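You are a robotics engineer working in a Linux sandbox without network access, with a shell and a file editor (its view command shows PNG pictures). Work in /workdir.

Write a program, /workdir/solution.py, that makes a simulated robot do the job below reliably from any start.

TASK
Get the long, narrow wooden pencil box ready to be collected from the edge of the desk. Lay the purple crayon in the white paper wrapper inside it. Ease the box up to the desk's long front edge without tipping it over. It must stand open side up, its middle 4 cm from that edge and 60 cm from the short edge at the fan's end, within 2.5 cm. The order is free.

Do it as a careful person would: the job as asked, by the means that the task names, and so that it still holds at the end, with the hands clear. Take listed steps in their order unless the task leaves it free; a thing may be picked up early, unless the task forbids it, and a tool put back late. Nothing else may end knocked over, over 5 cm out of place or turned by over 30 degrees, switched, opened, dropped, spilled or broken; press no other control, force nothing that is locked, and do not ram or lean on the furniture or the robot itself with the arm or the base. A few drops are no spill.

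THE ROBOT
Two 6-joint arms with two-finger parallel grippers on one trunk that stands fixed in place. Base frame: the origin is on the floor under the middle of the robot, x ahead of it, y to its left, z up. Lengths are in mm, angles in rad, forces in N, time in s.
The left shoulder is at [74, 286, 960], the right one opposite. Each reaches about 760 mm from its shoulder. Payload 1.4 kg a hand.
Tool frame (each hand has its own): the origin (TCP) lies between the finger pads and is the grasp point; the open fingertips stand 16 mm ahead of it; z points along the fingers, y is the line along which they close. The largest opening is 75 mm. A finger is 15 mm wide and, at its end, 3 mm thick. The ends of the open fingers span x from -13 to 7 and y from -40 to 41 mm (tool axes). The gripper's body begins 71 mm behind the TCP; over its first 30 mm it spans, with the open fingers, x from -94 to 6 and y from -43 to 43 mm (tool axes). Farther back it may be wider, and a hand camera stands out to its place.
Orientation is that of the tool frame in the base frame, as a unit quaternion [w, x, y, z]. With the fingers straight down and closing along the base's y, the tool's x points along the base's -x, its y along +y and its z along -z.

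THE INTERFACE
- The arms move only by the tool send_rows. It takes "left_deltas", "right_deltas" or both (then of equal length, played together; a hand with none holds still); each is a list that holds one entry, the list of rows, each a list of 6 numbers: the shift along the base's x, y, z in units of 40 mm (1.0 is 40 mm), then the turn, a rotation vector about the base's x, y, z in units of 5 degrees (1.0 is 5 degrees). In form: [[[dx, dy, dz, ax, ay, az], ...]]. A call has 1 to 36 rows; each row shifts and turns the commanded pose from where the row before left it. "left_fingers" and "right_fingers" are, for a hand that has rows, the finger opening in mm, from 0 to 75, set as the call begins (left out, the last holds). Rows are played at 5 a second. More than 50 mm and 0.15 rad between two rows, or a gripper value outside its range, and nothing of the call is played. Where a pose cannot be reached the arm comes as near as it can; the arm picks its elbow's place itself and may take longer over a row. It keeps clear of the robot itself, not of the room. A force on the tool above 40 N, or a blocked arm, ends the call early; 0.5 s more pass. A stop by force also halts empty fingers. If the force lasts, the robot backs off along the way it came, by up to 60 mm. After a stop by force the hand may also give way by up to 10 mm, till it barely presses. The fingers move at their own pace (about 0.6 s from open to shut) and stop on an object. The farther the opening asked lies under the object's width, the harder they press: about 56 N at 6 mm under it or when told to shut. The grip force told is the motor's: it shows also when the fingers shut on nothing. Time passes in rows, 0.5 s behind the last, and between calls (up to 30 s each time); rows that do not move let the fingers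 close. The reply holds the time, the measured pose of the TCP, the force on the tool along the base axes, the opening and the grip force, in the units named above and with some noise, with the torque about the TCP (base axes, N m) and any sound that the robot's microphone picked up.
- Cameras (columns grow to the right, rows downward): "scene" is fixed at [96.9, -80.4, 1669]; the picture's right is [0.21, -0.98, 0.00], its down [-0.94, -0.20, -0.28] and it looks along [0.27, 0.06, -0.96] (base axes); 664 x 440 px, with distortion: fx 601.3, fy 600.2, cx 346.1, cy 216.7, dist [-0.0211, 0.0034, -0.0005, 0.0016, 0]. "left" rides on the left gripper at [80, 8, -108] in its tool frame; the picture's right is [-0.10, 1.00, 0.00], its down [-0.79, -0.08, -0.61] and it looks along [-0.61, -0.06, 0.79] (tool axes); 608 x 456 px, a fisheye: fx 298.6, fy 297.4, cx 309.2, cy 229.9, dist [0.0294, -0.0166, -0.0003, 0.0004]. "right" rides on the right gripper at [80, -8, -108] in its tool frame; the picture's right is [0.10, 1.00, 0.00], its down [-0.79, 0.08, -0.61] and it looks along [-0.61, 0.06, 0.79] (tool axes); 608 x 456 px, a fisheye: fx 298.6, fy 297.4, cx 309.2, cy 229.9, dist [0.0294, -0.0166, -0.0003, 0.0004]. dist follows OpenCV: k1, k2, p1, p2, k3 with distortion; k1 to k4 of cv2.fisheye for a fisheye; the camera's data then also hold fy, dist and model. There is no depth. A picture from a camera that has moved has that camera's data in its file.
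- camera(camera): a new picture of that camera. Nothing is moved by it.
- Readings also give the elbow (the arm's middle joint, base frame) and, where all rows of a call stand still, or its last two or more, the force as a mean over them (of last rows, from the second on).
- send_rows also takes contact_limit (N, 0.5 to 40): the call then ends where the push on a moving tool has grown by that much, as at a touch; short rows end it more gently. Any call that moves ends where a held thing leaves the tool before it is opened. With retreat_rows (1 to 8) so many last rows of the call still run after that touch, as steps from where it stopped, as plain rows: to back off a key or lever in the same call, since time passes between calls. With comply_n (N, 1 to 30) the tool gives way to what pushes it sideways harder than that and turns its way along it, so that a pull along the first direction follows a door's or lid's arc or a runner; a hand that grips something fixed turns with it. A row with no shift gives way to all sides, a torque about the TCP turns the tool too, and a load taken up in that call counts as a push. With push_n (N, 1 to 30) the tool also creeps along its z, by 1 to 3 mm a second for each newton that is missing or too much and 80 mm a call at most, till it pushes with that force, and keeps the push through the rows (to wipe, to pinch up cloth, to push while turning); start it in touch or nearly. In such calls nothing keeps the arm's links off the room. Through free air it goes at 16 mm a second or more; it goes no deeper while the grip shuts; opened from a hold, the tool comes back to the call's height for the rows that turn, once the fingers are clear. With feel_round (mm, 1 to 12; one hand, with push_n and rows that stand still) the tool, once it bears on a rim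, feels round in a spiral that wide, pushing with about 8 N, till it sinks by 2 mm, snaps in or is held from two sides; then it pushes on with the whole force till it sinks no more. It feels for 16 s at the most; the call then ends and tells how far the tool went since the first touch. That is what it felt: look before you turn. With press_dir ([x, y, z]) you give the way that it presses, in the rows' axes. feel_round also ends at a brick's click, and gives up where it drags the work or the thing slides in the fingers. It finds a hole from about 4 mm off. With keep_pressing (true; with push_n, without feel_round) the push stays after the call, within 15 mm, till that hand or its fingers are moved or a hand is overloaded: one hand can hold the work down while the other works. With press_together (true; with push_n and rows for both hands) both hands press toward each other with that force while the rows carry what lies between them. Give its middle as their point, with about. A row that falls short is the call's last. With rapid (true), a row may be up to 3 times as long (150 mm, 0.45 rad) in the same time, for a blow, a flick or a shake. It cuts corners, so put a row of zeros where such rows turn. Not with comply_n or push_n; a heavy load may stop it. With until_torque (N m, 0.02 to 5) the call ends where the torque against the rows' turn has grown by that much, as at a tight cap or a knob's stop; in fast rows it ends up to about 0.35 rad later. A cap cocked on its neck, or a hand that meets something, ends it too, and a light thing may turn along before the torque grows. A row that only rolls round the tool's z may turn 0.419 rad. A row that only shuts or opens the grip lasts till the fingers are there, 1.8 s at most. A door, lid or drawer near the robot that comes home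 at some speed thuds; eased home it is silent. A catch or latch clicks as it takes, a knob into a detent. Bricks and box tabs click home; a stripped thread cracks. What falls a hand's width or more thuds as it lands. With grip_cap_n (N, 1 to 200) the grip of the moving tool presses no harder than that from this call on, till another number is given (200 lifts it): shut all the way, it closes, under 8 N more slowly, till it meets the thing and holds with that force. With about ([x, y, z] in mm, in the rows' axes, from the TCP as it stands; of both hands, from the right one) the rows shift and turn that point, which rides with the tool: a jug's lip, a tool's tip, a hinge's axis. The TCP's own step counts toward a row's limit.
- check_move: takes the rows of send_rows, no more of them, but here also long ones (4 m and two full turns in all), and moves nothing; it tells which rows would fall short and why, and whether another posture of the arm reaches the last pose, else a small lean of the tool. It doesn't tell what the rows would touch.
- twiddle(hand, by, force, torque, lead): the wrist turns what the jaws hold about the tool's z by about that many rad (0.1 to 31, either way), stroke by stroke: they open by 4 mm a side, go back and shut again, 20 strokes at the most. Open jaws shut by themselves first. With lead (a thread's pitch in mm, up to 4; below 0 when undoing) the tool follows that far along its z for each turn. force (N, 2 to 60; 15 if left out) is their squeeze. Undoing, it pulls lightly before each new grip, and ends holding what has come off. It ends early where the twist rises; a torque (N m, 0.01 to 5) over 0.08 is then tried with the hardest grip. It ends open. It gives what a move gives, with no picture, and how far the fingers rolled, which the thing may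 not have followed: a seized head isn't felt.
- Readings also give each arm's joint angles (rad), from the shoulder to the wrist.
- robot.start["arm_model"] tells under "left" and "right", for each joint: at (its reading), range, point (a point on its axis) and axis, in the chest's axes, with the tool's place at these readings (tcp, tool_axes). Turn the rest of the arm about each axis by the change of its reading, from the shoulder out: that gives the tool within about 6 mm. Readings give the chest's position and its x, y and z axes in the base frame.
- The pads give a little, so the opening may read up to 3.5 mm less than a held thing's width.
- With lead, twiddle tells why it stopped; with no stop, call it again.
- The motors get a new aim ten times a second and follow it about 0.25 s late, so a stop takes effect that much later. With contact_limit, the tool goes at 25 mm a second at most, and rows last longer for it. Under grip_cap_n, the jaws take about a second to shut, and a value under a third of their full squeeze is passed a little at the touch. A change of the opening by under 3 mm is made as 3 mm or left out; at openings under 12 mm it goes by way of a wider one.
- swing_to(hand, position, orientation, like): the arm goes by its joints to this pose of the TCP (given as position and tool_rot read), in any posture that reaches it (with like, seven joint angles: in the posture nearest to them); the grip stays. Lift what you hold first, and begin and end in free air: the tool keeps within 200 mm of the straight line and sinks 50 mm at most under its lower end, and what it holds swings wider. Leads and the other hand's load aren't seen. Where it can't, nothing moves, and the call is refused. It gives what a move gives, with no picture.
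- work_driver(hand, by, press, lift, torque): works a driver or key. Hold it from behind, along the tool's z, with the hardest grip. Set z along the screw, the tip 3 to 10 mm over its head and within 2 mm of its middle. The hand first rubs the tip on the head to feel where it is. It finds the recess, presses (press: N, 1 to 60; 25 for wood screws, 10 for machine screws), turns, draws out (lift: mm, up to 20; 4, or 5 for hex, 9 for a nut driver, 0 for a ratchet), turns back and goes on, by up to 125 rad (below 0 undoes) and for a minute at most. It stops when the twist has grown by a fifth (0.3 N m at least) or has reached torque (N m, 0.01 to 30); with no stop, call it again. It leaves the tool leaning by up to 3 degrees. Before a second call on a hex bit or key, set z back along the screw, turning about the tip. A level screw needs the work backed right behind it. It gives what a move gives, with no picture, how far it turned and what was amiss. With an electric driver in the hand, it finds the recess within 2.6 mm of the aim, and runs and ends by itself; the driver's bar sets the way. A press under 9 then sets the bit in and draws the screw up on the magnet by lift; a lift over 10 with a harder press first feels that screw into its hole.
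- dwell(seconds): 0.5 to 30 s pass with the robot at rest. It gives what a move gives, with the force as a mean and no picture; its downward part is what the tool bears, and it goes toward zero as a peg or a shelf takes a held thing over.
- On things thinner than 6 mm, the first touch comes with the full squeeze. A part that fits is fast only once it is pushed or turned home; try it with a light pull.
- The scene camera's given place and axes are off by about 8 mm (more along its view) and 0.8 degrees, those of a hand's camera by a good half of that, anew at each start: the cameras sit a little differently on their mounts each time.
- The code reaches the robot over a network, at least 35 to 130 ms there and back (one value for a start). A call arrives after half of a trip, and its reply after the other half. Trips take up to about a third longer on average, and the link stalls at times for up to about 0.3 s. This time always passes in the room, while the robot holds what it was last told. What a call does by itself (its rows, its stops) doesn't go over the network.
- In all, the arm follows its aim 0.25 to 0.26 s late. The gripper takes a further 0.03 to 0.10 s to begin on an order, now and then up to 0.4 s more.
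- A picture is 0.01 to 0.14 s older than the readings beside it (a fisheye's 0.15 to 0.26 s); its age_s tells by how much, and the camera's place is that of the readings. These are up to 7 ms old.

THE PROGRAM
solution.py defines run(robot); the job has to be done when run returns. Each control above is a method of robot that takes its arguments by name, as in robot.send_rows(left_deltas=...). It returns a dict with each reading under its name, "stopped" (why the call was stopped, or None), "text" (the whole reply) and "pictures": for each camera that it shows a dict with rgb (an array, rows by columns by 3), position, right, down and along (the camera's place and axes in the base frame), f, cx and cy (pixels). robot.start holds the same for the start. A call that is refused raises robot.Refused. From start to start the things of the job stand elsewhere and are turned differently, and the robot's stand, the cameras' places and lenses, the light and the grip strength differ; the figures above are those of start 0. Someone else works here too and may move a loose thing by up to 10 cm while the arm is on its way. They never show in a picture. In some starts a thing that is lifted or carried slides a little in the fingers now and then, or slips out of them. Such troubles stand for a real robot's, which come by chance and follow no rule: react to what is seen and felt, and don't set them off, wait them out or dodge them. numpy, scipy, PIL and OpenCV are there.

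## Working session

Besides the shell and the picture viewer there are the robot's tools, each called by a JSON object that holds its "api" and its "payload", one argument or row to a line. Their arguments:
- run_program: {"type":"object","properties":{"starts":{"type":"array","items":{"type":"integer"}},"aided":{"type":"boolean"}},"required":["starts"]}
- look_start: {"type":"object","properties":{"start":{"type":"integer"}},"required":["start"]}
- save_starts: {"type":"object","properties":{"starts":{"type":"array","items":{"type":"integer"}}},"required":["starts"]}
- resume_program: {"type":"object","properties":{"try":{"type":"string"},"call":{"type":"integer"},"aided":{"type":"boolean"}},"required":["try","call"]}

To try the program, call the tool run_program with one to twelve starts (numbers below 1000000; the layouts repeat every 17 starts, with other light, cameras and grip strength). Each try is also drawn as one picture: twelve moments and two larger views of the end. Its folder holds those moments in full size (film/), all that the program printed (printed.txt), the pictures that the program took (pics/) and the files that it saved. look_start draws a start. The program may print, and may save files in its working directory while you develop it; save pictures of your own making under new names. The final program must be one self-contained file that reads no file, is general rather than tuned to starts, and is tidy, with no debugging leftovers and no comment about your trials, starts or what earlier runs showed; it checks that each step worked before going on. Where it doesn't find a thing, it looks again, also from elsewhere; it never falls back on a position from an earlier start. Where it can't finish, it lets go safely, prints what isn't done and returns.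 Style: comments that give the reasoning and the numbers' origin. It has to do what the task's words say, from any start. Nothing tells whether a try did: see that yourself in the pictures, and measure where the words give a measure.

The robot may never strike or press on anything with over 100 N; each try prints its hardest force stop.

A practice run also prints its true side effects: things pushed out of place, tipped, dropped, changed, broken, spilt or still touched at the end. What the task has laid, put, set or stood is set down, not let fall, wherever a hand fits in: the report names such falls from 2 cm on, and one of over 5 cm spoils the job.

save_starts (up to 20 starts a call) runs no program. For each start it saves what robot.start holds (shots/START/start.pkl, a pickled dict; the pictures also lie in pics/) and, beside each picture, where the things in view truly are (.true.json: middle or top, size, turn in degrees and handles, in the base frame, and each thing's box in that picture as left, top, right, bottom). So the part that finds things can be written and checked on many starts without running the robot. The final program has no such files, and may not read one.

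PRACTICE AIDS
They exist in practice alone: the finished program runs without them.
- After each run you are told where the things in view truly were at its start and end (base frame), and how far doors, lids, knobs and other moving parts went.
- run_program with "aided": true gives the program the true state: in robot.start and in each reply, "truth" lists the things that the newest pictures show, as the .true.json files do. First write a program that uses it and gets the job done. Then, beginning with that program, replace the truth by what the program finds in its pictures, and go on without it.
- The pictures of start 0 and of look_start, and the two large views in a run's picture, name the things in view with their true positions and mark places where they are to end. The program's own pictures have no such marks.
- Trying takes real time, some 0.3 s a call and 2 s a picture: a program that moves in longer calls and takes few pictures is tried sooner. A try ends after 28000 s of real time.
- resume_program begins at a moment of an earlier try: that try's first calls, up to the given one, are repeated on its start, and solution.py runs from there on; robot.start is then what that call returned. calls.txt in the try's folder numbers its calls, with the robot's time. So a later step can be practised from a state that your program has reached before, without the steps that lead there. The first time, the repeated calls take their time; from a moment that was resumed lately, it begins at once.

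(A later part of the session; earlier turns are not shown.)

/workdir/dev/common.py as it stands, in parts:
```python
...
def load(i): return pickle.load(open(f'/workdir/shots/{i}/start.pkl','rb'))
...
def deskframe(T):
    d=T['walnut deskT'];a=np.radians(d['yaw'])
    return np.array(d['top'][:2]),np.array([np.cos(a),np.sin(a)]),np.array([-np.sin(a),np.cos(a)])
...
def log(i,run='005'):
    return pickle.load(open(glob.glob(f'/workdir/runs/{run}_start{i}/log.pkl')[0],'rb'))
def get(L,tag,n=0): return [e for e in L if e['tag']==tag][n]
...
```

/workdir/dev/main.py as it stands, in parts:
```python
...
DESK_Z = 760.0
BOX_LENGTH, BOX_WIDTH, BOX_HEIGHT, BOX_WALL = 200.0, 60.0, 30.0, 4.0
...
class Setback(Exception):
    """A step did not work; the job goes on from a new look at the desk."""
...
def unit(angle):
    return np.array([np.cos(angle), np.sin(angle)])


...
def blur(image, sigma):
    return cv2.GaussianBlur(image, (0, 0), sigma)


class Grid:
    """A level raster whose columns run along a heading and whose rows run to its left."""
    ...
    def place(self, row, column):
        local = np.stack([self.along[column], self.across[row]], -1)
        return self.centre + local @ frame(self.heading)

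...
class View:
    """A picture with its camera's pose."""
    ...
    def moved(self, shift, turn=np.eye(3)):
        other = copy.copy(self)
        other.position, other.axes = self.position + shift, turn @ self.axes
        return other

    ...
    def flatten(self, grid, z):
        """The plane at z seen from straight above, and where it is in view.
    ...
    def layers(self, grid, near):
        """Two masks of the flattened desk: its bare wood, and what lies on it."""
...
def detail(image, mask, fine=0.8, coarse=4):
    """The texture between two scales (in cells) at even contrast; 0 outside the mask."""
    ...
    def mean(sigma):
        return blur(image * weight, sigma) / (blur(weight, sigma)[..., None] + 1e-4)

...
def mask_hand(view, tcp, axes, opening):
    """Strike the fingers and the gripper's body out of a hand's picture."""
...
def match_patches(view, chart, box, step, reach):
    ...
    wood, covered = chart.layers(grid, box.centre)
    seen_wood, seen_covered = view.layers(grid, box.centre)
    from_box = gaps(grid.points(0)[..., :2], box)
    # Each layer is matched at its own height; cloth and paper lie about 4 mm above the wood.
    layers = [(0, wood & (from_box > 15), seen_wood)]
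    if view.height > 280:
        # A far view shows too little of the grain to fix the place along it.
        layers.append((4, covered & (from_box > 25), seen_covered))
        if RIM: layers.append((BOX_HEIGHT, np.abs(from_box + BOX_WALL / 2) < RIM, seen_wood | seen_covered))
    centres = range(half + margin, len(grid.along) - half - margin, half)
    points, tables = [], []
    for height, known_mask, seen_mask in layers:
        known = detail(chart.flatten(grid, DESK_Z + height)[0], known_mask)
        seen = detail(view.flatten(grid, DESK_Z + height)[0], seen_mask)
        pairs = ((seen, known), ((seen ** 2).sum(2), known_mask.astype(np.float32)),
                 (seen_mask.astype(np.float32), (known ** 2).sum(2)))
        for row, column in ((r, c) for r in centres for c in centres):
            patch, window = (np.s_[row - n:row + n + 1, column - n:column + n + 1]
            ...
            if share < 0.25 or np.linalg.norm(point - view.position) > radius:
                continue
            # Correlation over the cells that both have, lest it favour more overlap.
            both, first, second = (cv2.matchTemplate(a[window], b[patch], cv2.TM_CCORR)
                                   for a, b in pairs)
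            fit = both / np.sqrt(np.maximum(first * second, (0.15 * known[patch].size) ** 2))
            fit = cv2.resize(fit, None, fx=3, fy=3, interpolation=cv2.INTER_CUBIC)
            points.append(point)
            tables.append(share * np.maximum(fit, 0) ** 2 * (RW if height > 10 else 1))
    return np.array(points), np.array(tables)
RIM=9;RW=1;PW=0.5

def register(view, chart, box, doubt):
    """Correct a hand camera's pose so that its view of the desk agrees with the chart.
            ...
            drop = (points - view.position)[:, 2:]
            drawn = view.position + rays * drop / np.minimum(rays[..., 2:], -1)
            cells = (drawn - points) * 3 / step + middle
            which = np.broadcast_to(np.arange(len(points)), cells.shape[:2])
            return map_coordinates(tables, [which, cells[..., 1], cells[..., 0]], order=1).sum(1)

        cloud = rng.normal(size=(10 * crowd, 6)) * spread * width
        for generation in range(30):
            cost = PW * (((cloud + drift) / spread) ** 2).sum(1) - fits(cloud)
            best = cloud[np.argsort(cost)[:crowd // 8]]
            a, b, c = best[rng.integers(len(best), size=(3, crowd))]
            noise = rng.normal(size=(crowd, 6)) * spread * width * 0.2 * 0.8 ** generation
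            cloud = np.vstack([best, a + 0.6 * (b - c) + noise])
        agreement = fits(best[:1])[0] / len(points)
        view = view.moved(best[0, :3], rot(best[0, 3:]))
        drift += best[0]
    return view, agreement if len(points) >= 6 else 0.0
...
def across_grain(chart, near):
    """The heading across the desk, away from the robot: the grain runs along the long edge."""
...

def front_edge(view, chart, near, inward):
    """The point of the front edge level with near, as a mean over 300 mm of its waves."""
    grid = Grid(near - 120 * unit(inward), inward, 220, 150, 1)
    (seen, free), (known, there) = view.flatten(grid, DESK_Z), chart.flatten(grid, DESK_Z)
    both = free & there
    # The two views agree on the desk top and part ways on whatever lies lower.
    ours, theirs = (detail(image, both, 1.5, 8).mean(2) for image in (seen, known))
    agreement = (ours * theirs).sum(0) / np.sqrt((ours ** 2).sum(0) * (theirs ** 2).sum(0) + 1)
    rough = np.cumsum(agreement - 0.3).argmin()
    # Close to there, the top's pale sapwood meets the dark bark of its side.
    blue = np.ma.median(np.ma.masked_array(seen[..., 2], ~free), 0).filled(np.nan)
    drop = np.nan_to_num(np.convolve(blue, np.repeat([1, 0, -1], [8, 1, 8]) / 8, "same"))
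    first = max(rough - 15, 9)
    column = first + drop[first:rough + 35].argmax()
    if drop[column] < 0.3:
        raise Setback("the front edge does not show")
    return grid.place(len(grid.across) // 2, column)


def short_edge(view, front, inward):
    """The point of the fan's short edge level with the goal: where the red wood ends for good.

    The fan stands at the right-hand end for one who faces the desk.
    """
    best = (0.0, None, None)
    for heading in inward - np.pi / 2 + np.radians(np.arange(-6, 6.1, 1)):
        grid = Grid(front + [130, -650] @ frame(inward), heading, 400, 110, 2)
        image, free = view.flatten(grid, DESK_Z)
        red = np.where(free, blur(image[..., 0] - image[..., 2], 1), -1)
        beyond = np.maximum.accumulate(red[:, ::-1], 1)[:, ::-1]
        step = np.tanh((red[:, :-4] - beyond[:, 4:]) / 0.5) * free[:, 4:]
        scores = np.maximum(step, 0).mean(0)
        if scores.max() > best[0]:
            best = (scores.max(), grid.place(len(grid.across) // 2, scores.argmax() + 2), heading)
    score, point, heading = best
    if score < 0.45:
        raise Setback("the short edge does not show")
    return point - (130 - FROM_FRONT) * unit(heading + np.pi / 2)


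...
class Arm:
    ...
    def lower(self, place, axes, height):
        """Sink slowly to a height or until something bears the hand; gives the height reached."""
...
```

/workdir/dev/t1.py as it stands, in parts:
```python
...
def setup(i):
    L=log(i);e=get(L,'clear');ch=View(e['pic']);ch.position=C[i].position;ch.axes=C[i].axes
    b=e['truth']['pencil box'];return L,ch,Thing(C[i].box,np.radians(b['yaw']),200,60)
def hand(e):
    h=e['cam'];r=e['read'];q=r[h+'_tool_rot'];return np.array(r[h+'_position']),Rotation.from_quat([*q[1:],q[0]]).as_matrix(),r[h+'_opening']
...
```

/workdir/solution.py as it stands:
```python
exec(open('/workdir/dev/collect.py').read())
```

```bash
cd /workdir/dev; python3 - <<'E'
s=open('main.py').read()
s=s.replace("        if RIM: layers.append((BOX_HEIGHT, np.abs(from_box + BOX_WALL / 2) < RIM, seen_wood | seen_covered))\n","")
s=s.replace(" * (RW if height > 10 else 1))",")").replace("RIM=9;RW=1;PW=0.5\n","\n").replace("cost = PW *","cost = 0.5 *")
open('main.py','w').write(s)
E
cat > m.py <<'E'
from t1 import *
MT=pickle.load(open('mt.pkl','rb'));np.set_printoptions(linewidth=220,suppress=True)
ims=[]
for i,n in((2,1),(8,2),(11,1)):
    L,ch,box=setup(i);inward=across_grain(ch,box.centre);e=get(L,'survey',n);tcp,R,o=hand(e)
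    v=View(e['pic']).moved(R@MT[i]['right'][0]);mask_hand(v,tcp,R,o);view,a=register(v,ch,box,1.)
    near=box.centre;c,U,V=deskframe(e['truth'])
    grid = Grid(near - 120 * unit(inward), inward, 220, 150, 1)
    (seen, free), (known, there) = view.flatten(grid, DESK_Z), ch.flatten(grid, DESK_Z)
    both = free & there
    ours, theirs = (detail(image, both, 1.5, 8).mean(2) for image in (seen, known))
    agreement = (ours * theirs).sum(0) / np.sqrt((ours ** 2).sum(0) * (theirs ** 2).sum(0) + 1)
    rough = np.cumsum(agreement - 0.3).argmin()
    print(i,np.degrees(inward),rough,(grid.place(150,rough)-c)@U,agreement[:440].reshape(-1,10).mean(1).round(1))
    ims+=[np.exp(seen),np.exp(known),128+60*ours,128+60*theirs]
grid_=__import__('common').grid;grid_(ims,4,'m1.png')
E
python3 m.py
```

```text
2 -3.3636506 232 -408.81393933296204 [ 0.   0.1 -0.2  0.   0.2  0.1  0.   0.   0.1 -0.1 -0.1  0.   0.1  0.1  0.  -0.   0.   0.  -0.  -0.1 -0.2  0.1 -0.   0.4  0.8  1.   1.   1.   1.   0.9  0.9  0.8  0.2 -0.2  0.2  0.3  0.3 -0.  -0.2  0.7  0.8  0.9  1.
  0.9]
8 42.43632 411 -191.40767919286947 [ 0.1  0.1 -0.1 -0.  -0.1  0.   0.3  0.3  0.2  0.2  0.3  0.1 -0.  -0.  -0.1 -0.  -0.   0.   0.1  0.3  0.6  0.9  0.6  0.7  0.6  0.8  0.7  0.1 -0.   0.1  0.5 -0.1 -0.4 -0.3  0.1  0.1 -0.2  0.1  0.1  0.1 -0.1  0.3  0.6
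  0.5]
11 41.24758 152 -418.1137665779159 [-0.1 -0.1 -0.3 -0.2 -0.   0.1  0.  -0.1  0.1  0.1  0.1  0.1  0.   0.   0.   0.3  0.4  0.7  1.   0.9  0.9  1.   0.9  1.   0.9  0.9  0.9  0.9  0.6  0.8  0.8  0.8  0.3  0.2  0.4  0.1 -0.  -0.3  0.1  0.3  0.3  0.8  0.7
  0.6]
```

View /workdir/dev/m1.png

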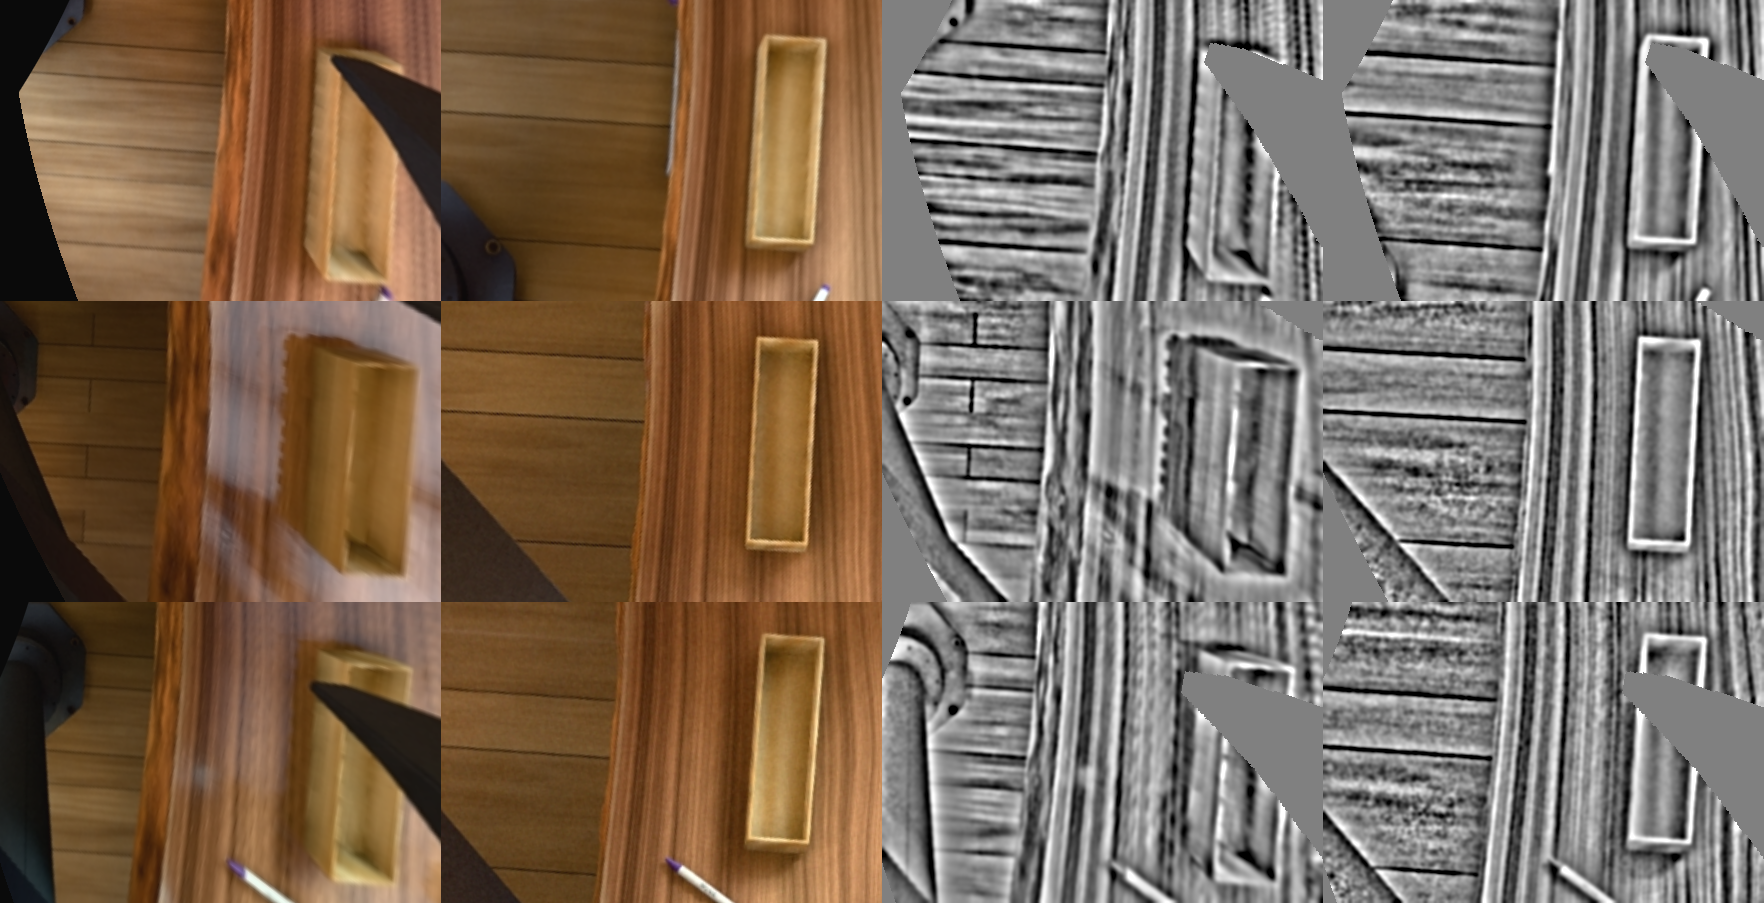

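```bash
cd /workdir/dev; python3 - <<'E'
s=open('main.py').read()
a=s.index("def front_edge");b=s.index("def short_edge")
s=s[:a]+'''def rise(profile, before, after):
    """At each index, the mean of the values after it less the mean of those before it."""
    kernel = np.repeat([-1 / before, 1 / after], [before, after])
    return np.correlate(np.pad(profile, (before, after - 1), "edge"), kernel)


def front_edge(view, chart, near, inward):
    """The point of the front edge level with near, as a mean over 300 mm of its waves."""
    grid = Grid(near - 120 * unit(inward), inward, 220, 150, 1)
    (seen, free), (known, there) = view.flatten(grid, DESK_Z), chart.flatten(grid, DESK_Z)
    # The two views agree on the desk top and part ways on whatever lies lower.
    ours, theirs = (detail(image, free & there, 1.5, 8).mean(2) for image in (seen, known))
    agreement = (ours * theirs).sum(0) / np.sqrt((ours ** 2).sum(0) * (theirs ** 2).sum(0) + 1)
    outermost = np.maximum.accumulate(blur(agreement[None], 8)[0])
    rough = grid.place(len(grid.across) // 2, rise(outermost, 40, 40).argmax())
    # Close to there, the top's pale sapwood meets the dark bark of its side.
    best = (0.3, None)
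    for heading in inward + np.radians(np.arange(-8, 8.1, 1)):
        grid = Grid(rough + 10 * unit(heading), heading, 28, 150, 1)
        image, free = view.flatten(grid, DESK_Z)
        blue = np.ma.median(np.ma.masked_array(image[..., 2], ~free), 0).filled(np.nan)
        steps = np.nan_to_num(rise(blue, 8, 8))
        if steps.max() > best[0]:
            best = (steps.max(), grid.place(len(grid.across) // 2, steps.argmax()))
    if best[1] is None:
        raise Setback("the front edge does not show")
    return best[1]


'''+s[b:]
open('main.py','w').write(s)
E
export OMP_NUM_THREADS=1 OPENBLAS_NUM_THREADS=1; time python3 t1.py "[(0,1,0.5)]"; echo "exec(open('/workdir/dev/wrap.py').read())" > ../solution.py
```

```text
(0, 1, 0.5)
[[ -0. -13.  -0.   1.  -2.   9.   6.  -4.  10.   6. -10.  -6.]
 [  3.  -2.   6.   1.  -0.  -4.   7.  -8.  36.   7.  -6.  -3.]
 [  3.  16.  -6.  -0.   4.  -6.   3.  -7.   1.  nan 236.  -1.]] [-0.1  3.2 22. ] [ 6.9 11.  67.9]
[[  -1.   -1.    2.    1.    2.    2.    1.    1.    1.   -5.    2.    3.]
 [  -0.   -0.    3.    2.    2.    2.    2.    2. -206.   -1.    2.    2.]
 [  -1. -272.    1.    1.    2.    1.    1.    1.    1.   nan -237.    2.]] [[0.24 0.34 0.31 0.26 0.26 0.2  0.2  0.35 0.19 0.09 0.29 0.29]
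 [0.32 0.36 0.46 0.35 0.36 0.25 0.3  0.33 0.23 0.24 0.32 0.41]
 [0.23 0.38 0.32 0.26 0.29 0.21 0.2  0.33 0.17 0.06 0.29 0.29]]
real	1m21.667s
user	2m33.273s
sys	0m5.383s
```

{"api": "run_program", "payload": {
  "starts": [0],
  "aided": true
}}

```text
start 0: the program ran to its end; ended at 670 s after 235 calls; force stops 0; side effects: none; picture: runs/006_start0/film.png
truly, at the start (base frame, mm): crayon middle [310.0, 42.0, 764.0], turned -161.0 degrees; pencil box top [449.0, -74.0, 764.0], turned 135.0 degrees; pencil box middle [449.0, -74.0, 775.0], turned 135.0 degrees; walnut desk top [389.0, 346.0, 760.0], turned 45.0 degrees; felt board eraser middle [435.0, 209.0, 776.0], turned 53.0 degrees; notepad middle [354.0, 297.0, 764.0], turned -43.0 degrees; winding key middle [480.0, 267.0, 796.0], turned to -0.0 degrees (shut 0.0, open 1440.0); music box lid middle [530.0, 318.0, 850.0], turned to -0.0 degrees (shut 0.0, open 100.0); reading record card middle [251.0, 399.0, 760.0], turned -45.0 degrees; music box middle [530.0, 318.0, 797.0], turned 45.0 degrees; coin middle [417.0, 403.0, 761.0], turned 45.0 degrees; coin middle [463.0, 414.0, 761.0], turned 75.0 degrees
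truly, at the end (base frame, mm): crayon middle [291.0, 34.0, 764.0], turned -166.0 degrees; pencil box top [448.0, -74.0, 764.0], turned 135.0 degrees; pencil box middle [448.0, -74.0, 775.0], turned 135.0 degrees; walnut desk top [389.0, 346.0, 760.0], turned 45.0 degrees; rubber stamp middle [276.0, 530.0, 799.0], turned -33.0 degrees; reading record card middle [251.0, 399.0, 760.0], turned -45.0 degrees; coloured pencil middle [153.0, 527.0, 763.0], turned -135.0 degrees; ink pad middle [392.0, 505.0, 767.0], turned 45.0 degrees; dial middle [248.0, 658.0, 808.0], turned to 0.0 degrees (shut 0.0, open 355.0); coloured pencil middle [139.0, 577.0, 763.0], turned -127.0 degrees; coin middle [417.0, 403.0, 761.0], turned 45.0 degrees; reading timer middle [248.0, 658.0, 777.0], turned -45.0 degrees; notepad middle [354.0, 297.0, 764.0], turned -43.0 degrees; coloured pencil middle [100.0, 595.0, 763.0], turned -138.0 degrees; ink pad lid middle [445.0, 558.0, 772.0], turned to 180.0 degrees (shut 0.0, open 180.0); coin middle [463.0, 414.0, 761.0], turned 75.0 degrees
truly, parts that move: winding key turns from 0 (shut) to 1440 (open) degrees: -0 at the start, -0 to -0 on the way, -0 at the end; music box lid turns from 0 (shut) to 100 (open) degrees: -0 at the start, -0 to -0 on the way, -0 at the end; dial turns from 0 (shut) to 355 (open) degrees: 0 at the start, 0 to 0 on the way, 0 at the end; ink pad lid turns from 0 (shut) to 180 (open) degrees: 180 at the start, 180 to 180 on the way, 180 at the end
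Setback: a thing is no longer where it was
Setback: the fingers came down on something beside the crayon
Setback: the fingers came down on something beside the crayon
Setback: the fingers came down on something beside the crayon
Setback: the fingers came down on something beside the crayon
Setback: the fingers came down on something beside the crayon
Setback: a thing is no longer where it was
Setback: a thing is no longer where it was
Setback: a thing is no longer where it was
Setback: a thing is no longer where it was
Setback: a thing is no longer where it was
Not done: the crayon is not in the box; the box is not at its place by the edge.
```

```bash
cd /workdir; head -95 runs/006_start0/trace.txt | cut -c1-170
```

```text
  0.0  l t4 n17 aim [250.0, 480.0, 225.0] [-0.0, -0.0, 0.0] err [-0.2, -1.7, 0.3] [0.6, 0.0, 0.3] F[-1.9, -2.3, -2.5] o75.0 
  0.0  r t7 n12 aim [250.0, -480.0, 225.0] [-0.0, -0.0, 0.0] err [-1.3, -0.9, 0.2] [-0.3, 0.2, -0.2] F[1.6, 0.0, 0.3] o75.0 
  0.1   pic 0 scene
 11.6    find pencil box 0.84 [427.6, -80.8] -45.0 vs truth [-21.4, -6.8] 0.0
 20.1    find pencil box 0.86 [433.1, -80.3] -44.5 vs truth [-15.9, -6.3] 0.5
 27.1    find crayon 0.85 [292.3, 35.2] 199.0 vs truth [-17.7, -6.8] 0.0
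 27.1 STOCK lift 14.292682926829347 ['the crayon is not in the box', 'the box is not at its place by the edge'] boxerr None
 27.1  r t36 n9 aim [441.2, -413.0, 221.8] [42.7, 10.0, -0.0] err [-0.7, -1.8, 3.7] [0.1, -0.2, -0.2] F[-5.8, 1.3, -3.0] o75.0 
 27.1   pic 1 right
 27.4    mount [-0.8, 1.4, -1.2] 0.66
 32.0    reg doubt 1.0 agree 0.28 [-16.9, -9.3, 6.0] [-0.7, -0.7, -2.7]
 32.0   look shift [-12.1, -13.9, 6.1] turn [-0.7, -0.7, -2.7] h 231.6
 32.4   GOAL [357.2, -153.7] 44.6 42.7 err uv [-0.2, 2.4] cam [-619.3, -570.8]
 32.5  r t43 n8 aim [458.0, -279.8, 221.8] [44.6, 10.0, 0.0] err [1.8, 2.7, -1.6] [0.8, -0.1, 0.7] F[-5.7, -0.2, -2.8] o75.0 
 32.5   pic 2 right
 32.7    mount [-0.8, 1.4, -1.2] 0.87
 38.4    reg doubt 1.0 agree 0.41 [-23.8, -3.1, 2.6] [-0.2, -1.4, -3.1]
 38.4   look shift [-16.9, -6.9, 3.9] turn [-0.2, -1.4, -3.1] h 217.9
 38.9   GOAL [354.4, -150.0] 44.6 44.6 err uv [0.5, 7.0] cam [-490.1, -489.2]
 38.9  r t51 n4 aim [427.5, -238.9, 221.8] [44.6, 10.0, -0.0] err [0.1, -0.4, -4.8] [-0.2, 0.8, -0.2] F[2.8, -0.5, 1.6] o75.0 
 38.9   pic 3 right
 39.2    mount [-0.6, 1.4, -1.6] 0.86
 44.2    reg doubt 0.4 agree 0.42 [0.0, 1.0, -0.0] [0.0, 0.0, 0.0]
 44.2   look shift [-16.9, -5.9, 3.8] turn [-0.2, -1.4, -3.1] h 216.9
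 44.7   GOAL [351.8, -147.4] 44.6 44.6 err uv [0.5, 10.7] cam [-483.1, -446.5]
 44.7  r t59 n6 aim [440.9, -329.4, 221.8] [44.6, 10.0, 0.0] err [1.1, 0.2, 4.6] [-0.4, -0.8, -0.1] F[0.1, -0.2, 0.6] o75.0 
 44.8   pic 4 right
 45.0    mount [-0.6, 1.4, -1.9] 0.79
 49.8    reg doubt 0.4 agree 0.36 [1.4, -0.7, 2.9] [-0.4, 0.2, 0.2]
 49.8   look shift [-16.2, -7.0, 6.1] turn [-0.6, -1.2, -2.8] h 228.6
 50.3   GOAL [356.8, -152.4] 44.6 44.6 err uv [0.5, 3.6] cam [-538.4, -520.4]
 50.3  r t68 n11 aim [250.0, -480.0, 225.0] [-0.0, -0.0, 0.0] err [3.0, -1.1, -2.9] [0.3, -0.1, -0.2] F[2.9, -2.2, 1.2] o75.0 
 50.3   pic 5 scene
 51.5    find pencil box 0.86 [433.1, -80.3] -44.5 vs truth [-15.9, -6.3] 0.5
 57.7    find crayon 0.85 [292.3, 35.2] 199.0 vs truth [-17.7, -6.8] 0.0
 57.7 STOCK lift 14.292682926829347 ['the crayon is not in the box', 'the box is not at its place by the edge'] boxerr [105.0, -5.8]
 57.9 PLAN crayon right [180.0, 10.0, 0.0] [0.0, 10.0, 0.0] [0 0]
 57.9  r t80 n20 aim [292.3, 35.2, 95.0] [19.0, 10.0, -0.0] err [-4.8, 1.1, 3.0] [0.5, 0.2, 0.5] F[-1.9, -4.8, -0.8] o75.0 
 57.9   pic 6 right
 58.1    mount [-0.8, 1.1, -2.3] 0.81
 60.9    reg doubt 1.0 agree 0.46 [-25.2, 2.7, 0.6] [0.8, -1.3, -3.2]
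 60.9   look shift [-20.6, -1.0, 3.2] turn [0.8, -1.3, -3.2] h 101.3
 61.3    find crayon 0.83 [294.2, 35.9] 198.0 vs truth [-15.8, -6.1] -1.0
 61.3  r t85 n6 fingers F[-1.4, -2.7, 0.0] o30.0 
 61.3  r t87 n7 aim [294.2, 35.9, 43.0] [18.0, 10.0, 0.0] err [-1.4, -1.3, -0.5] [-0.5, -0.0, -0.2] F[-3.7, -3.4, 0.6] o30.0 
 61.3   pic 7 right
 62.9    reg doubt 0.4 agree 0.49 [-1.3, -0.4, -1.0] [-0.0, -0.0, 0.3]
 62.9   look shift [-22.0, -0.9, 2.3] turn [0.7, -1.4, -2.8] h 41.6
 63.3    find crayon 0.83 [294.3, 37.0] 199.0 vs truth [-15.7, -5.0] 0.0
 63.3  r t94 n20 aim [294.3, 37.0, -6.0] [19.0, 10.0, -0.0] err [3.1, 2.5, 10.6] [0.3, -0.8, -0.0] F[-0.5, 0.3, 0.8] o30.0 stopped in row 19 (right hand): the force on th
 63.3  r t95 n5 aim [294.3, 37.0, -6.0] [19.0, 10.0, -0.0] err [2.4, 1.6, 10.6] [0.1, -0.6, -0.1] F[-0.7, -1.2, -0.3] o30.0 stopped in row 2 (right hand): the force on th
 63.3  r t98 n6 fingers F[-2.2, -1.5, 0.1] o6.8 
 63.3  r t100 n7 aim [294.3, 37.0, 43.0] [19.0, 10.0, -0.0] err [-0.8, -1.9, -8.4] [-0.8, 0.7, 0.0] F[-0.2, -0.6, -2.7] o6.8 
 63.3  r t102 n3 aim [294.3, 37.0, 43.0] [19.0, 10.0, -0.0] err [1.3, 1.2, 3.4] [0.4, -0.2, 0.0] F[1.1, 1.6, -2.3] o6.8 
 63.3  r t107 n22 aim [363.7, -21.7, 43.0] [-44.5, 10.0, 0.0] err [-2.5, 3.6, 6.9] [0.2, -0.9, 0.8] F[-3.8, -3.3, 0.6] o6.8 
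 63.3  r t108 n3 aim [363.7, -21.7, 43.0] [-44.5, 10.0, 0.0] err [1.2, -1.1, 0.0] [-0.2, -0.2, -0.3] F[-5.1, -3.4, -0.1] o6.8 
 63.3   pic 8 right
 64.4    reg doubt 1.0 agree 0.59 [-19.2, 1.7, 0.2] [0.8, -2.1, -2.7]
 64.4   look shift [-18.1, -0.3, 2.1] turn [0.8, -2.1, -2.7] h 47.9
 65.5    find pencil box 0.48 [430.9, -79.1] -45.5 vs truth [-18.1, -5.1] -0.5
 65.5  r t112 n8 aim [430.9, -79.1, 43.0] [-45.5, 10.0, 0.0] err [0.6, -0.8, 0.4] [-0.3, -0.0, -0.3] F[-5.2, -2.3, -0.4] o6.8 
 65.5   pic 9 right
 66.4    reg doubt 0.4 agree 0.58 [1.2, -0.6, -0.6] [-0.3, -0.2, -0.1]
 66.4   look shift [-16.8, -1.6, 2.1] turn [0.5, -2.3, -2.8] h 43.4
 67.4    find pencil box 0.48 [411.5, -60.1] -44.5 vs truth [-37.5, 13.9] 0.5
 67.4  r t116 n3 aim [432.8, -81.3, 43.0] [-45.9, 10.6, -0.3] err [0.0, 0.0, 0.4] [0.0, 0.0, 0.0] F[-5.2, -2.5, 0.3] o6.8 
 67.4  r t121 n23 aim [294.3, 37.0, 43.0] [19.0, 10.0, -0.0] err [0.8, -4.2, -4.7] [-0.9, 0.8, -0.4] F[-0.3, -1.9, 0.0] o6.8 
 67.4 EXC Setback('a thing is no longer where it was')
 67.4  r t122 n18 aim [295.1, 32.8, -5.0] [18.6, 9.0, -0.6] err [3.1, 4.5, 41.7] [0.9, -0.8, 0.1] F[0.9, 2.2, -0.1] o6.8 stopped in row 5 (right hand): the force on the t
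 67.4  r t124 n6 fingers F[0.1, 0.1, 0.7] o20.8 
 67.4  r t126 n6 aim [295.1, 32.8, 85.0] [18.6, 9.0, -0.6] err [-1.6, -3.0, -6.2] [-0.7, 0.7, 0.2] F[0.5, -0.4, -1.9] o20.8 
 67.4  r t131 n20 aim [250.0, -480.0, 225.0] [-0.0, -0.0, 0.0] err [-1.4, 3.1, 5.0] [-0.1, -0.7, 0.0] F[-2.2, 1.5, -1.8] o74.5 
 67.5   pic 10 scene
 68.8    find pencil box 0.86 [433.1, -80.3] -44.5 vs truth [-15.9, -6.3] 0.5
 75.3    find crayon 0.85 [291.5, 34.5] 198.0 vs truth [-17.5, -7.5] 0.0
 75.3 STOCK lift 14.292682926829347 ['the crayon is not in the box', 'the box is not at its place by the edge'] boxerr [105.0, -5.8]
 75.5 PLAN crayon right [180.0, 10.0, 0.0] [0.0, 10.0, 0.0] [0 0]
 75.5  r t144 n20 aim [291.5, 34.5, 95.0] [18.0, 10.0, 0.0] err [0.6, -0.2, 2.8] [0.7, 0.2, -0.0] F[-2.4, -3.7, -0.8] o74.5 
 75.5   pic 11 right
 75.7    mount [-0.8, 1.4, -2.0] 0.81
 78.4    reg doubt 1.0 agree 0.47 [-25.3, 2.9, 0.7] [0.7, -1.4, -3.1]
 78.4   look shift [-20.8, -0.8, 3.4] turn [0.7, -1.4, -3.1] h 101.2
 78.8    find crayon 0.83 [293.0, 36.0] 198.0 vs truth [-16.0, -6.0] 0.0
 78.8  r t152 n6 fingers F[-2.2, -4.3, -0.2] o29.5 
 78.8  r t154 n7 aim [293.0, 36.0, 43.0] [18.0, 10.0, 0.0] err [-3.5, -0.7, 1.2] [-0.5, -0.2, -0.1] F[-3.7, -4.3, 0.8] o29.5 
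 78.8  r t155 n3 aim [293.0, 36.0, 43.0] [18.0, 10.0, 0.0] err [0.1, 0.0, -0.3] [-0.3, -0.3, -0.4] F[-2.4, -4.1, 0.1] o29.5 
 78.8   pic 12 right
 80.4    reg doubt 0.4 agree 0.48 [-0.9, -0.4, -0.8] [-0.0, 0.1, 0.3]
 80.4   look shift [-22.1, -0.7, 2.5] turn [0.7, -1.3, -2.8] h 41.8
 80.8    find crayon 0.83 [293.0, 36.0] 198.0 vs truth [-16.0, -6.0] 0.0
 80.8  r t158 n20 aim [293.0, 36.0, -6.0] [18.0, 10.0, 0.0] err [1.4, 0.7, 45.0] [-0.1, -0.3, 0.1] F[2.5, 5.1, -0.8] o29.5 stopped in row 3 (right hand): the force on the
 80.8  r t159 n18 aim [293.0, 36.0, -6.0] [18.0, 10.0, 0.0] err [1.0, 1.3, 44.8] [0.3, 0.0, 0.1] F[0.0, 0.0, 0.5] o29.5 stopped in row 2 (right hand): the force on the to
 80.8 EXC Setback('the fingers came down on something beside the crayon')
 80.8  r t161 n6 fingers F[-0.9, -0.6, 0.1] o43.5 
 80.8  r t163 n6 aim [294.1, 37.3, 85.0] [18.1, 10.1, 0.3] err [-1.3, -2.6, -7.5] [-0.8, 0.6, -0.1] F[0.3, 0.0, -2.6] o43.5 
```

```bash
cd /workdir/dev; cat > show.py <<'E'
from common import *
L=log(int(sys.argv[2]),sys.argv[1]);n=[int(a) for a in sys.argv[3:]]
ims=[]
for k in n:
    im=L[k]['pic']['rgb'].copy();cv2.putText(im,str(k),(5,25),0,0.8,(0,255,0),2);ims.append(im)
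grid(ims,min(3,len(ims)),'m1.png')
E
python3 show.py 006 0 2 7 8 9 6 10; grep -n -i "stopped" ../runs/006_start0/calls.txt | head -3 | cut -c1-400; head -30 ../runs/006_start0/calls.txt | cut -c1-200 | tail -8
```

```text
23 98.3 s send_rows
24 100.3 s send_rows
25 101.6 s send_rows
26 106.6 s send_rows
27 107.8 s send_rows
28 107.9 s camera
29 112.3 s send_rows
30 112.4 s camera
```

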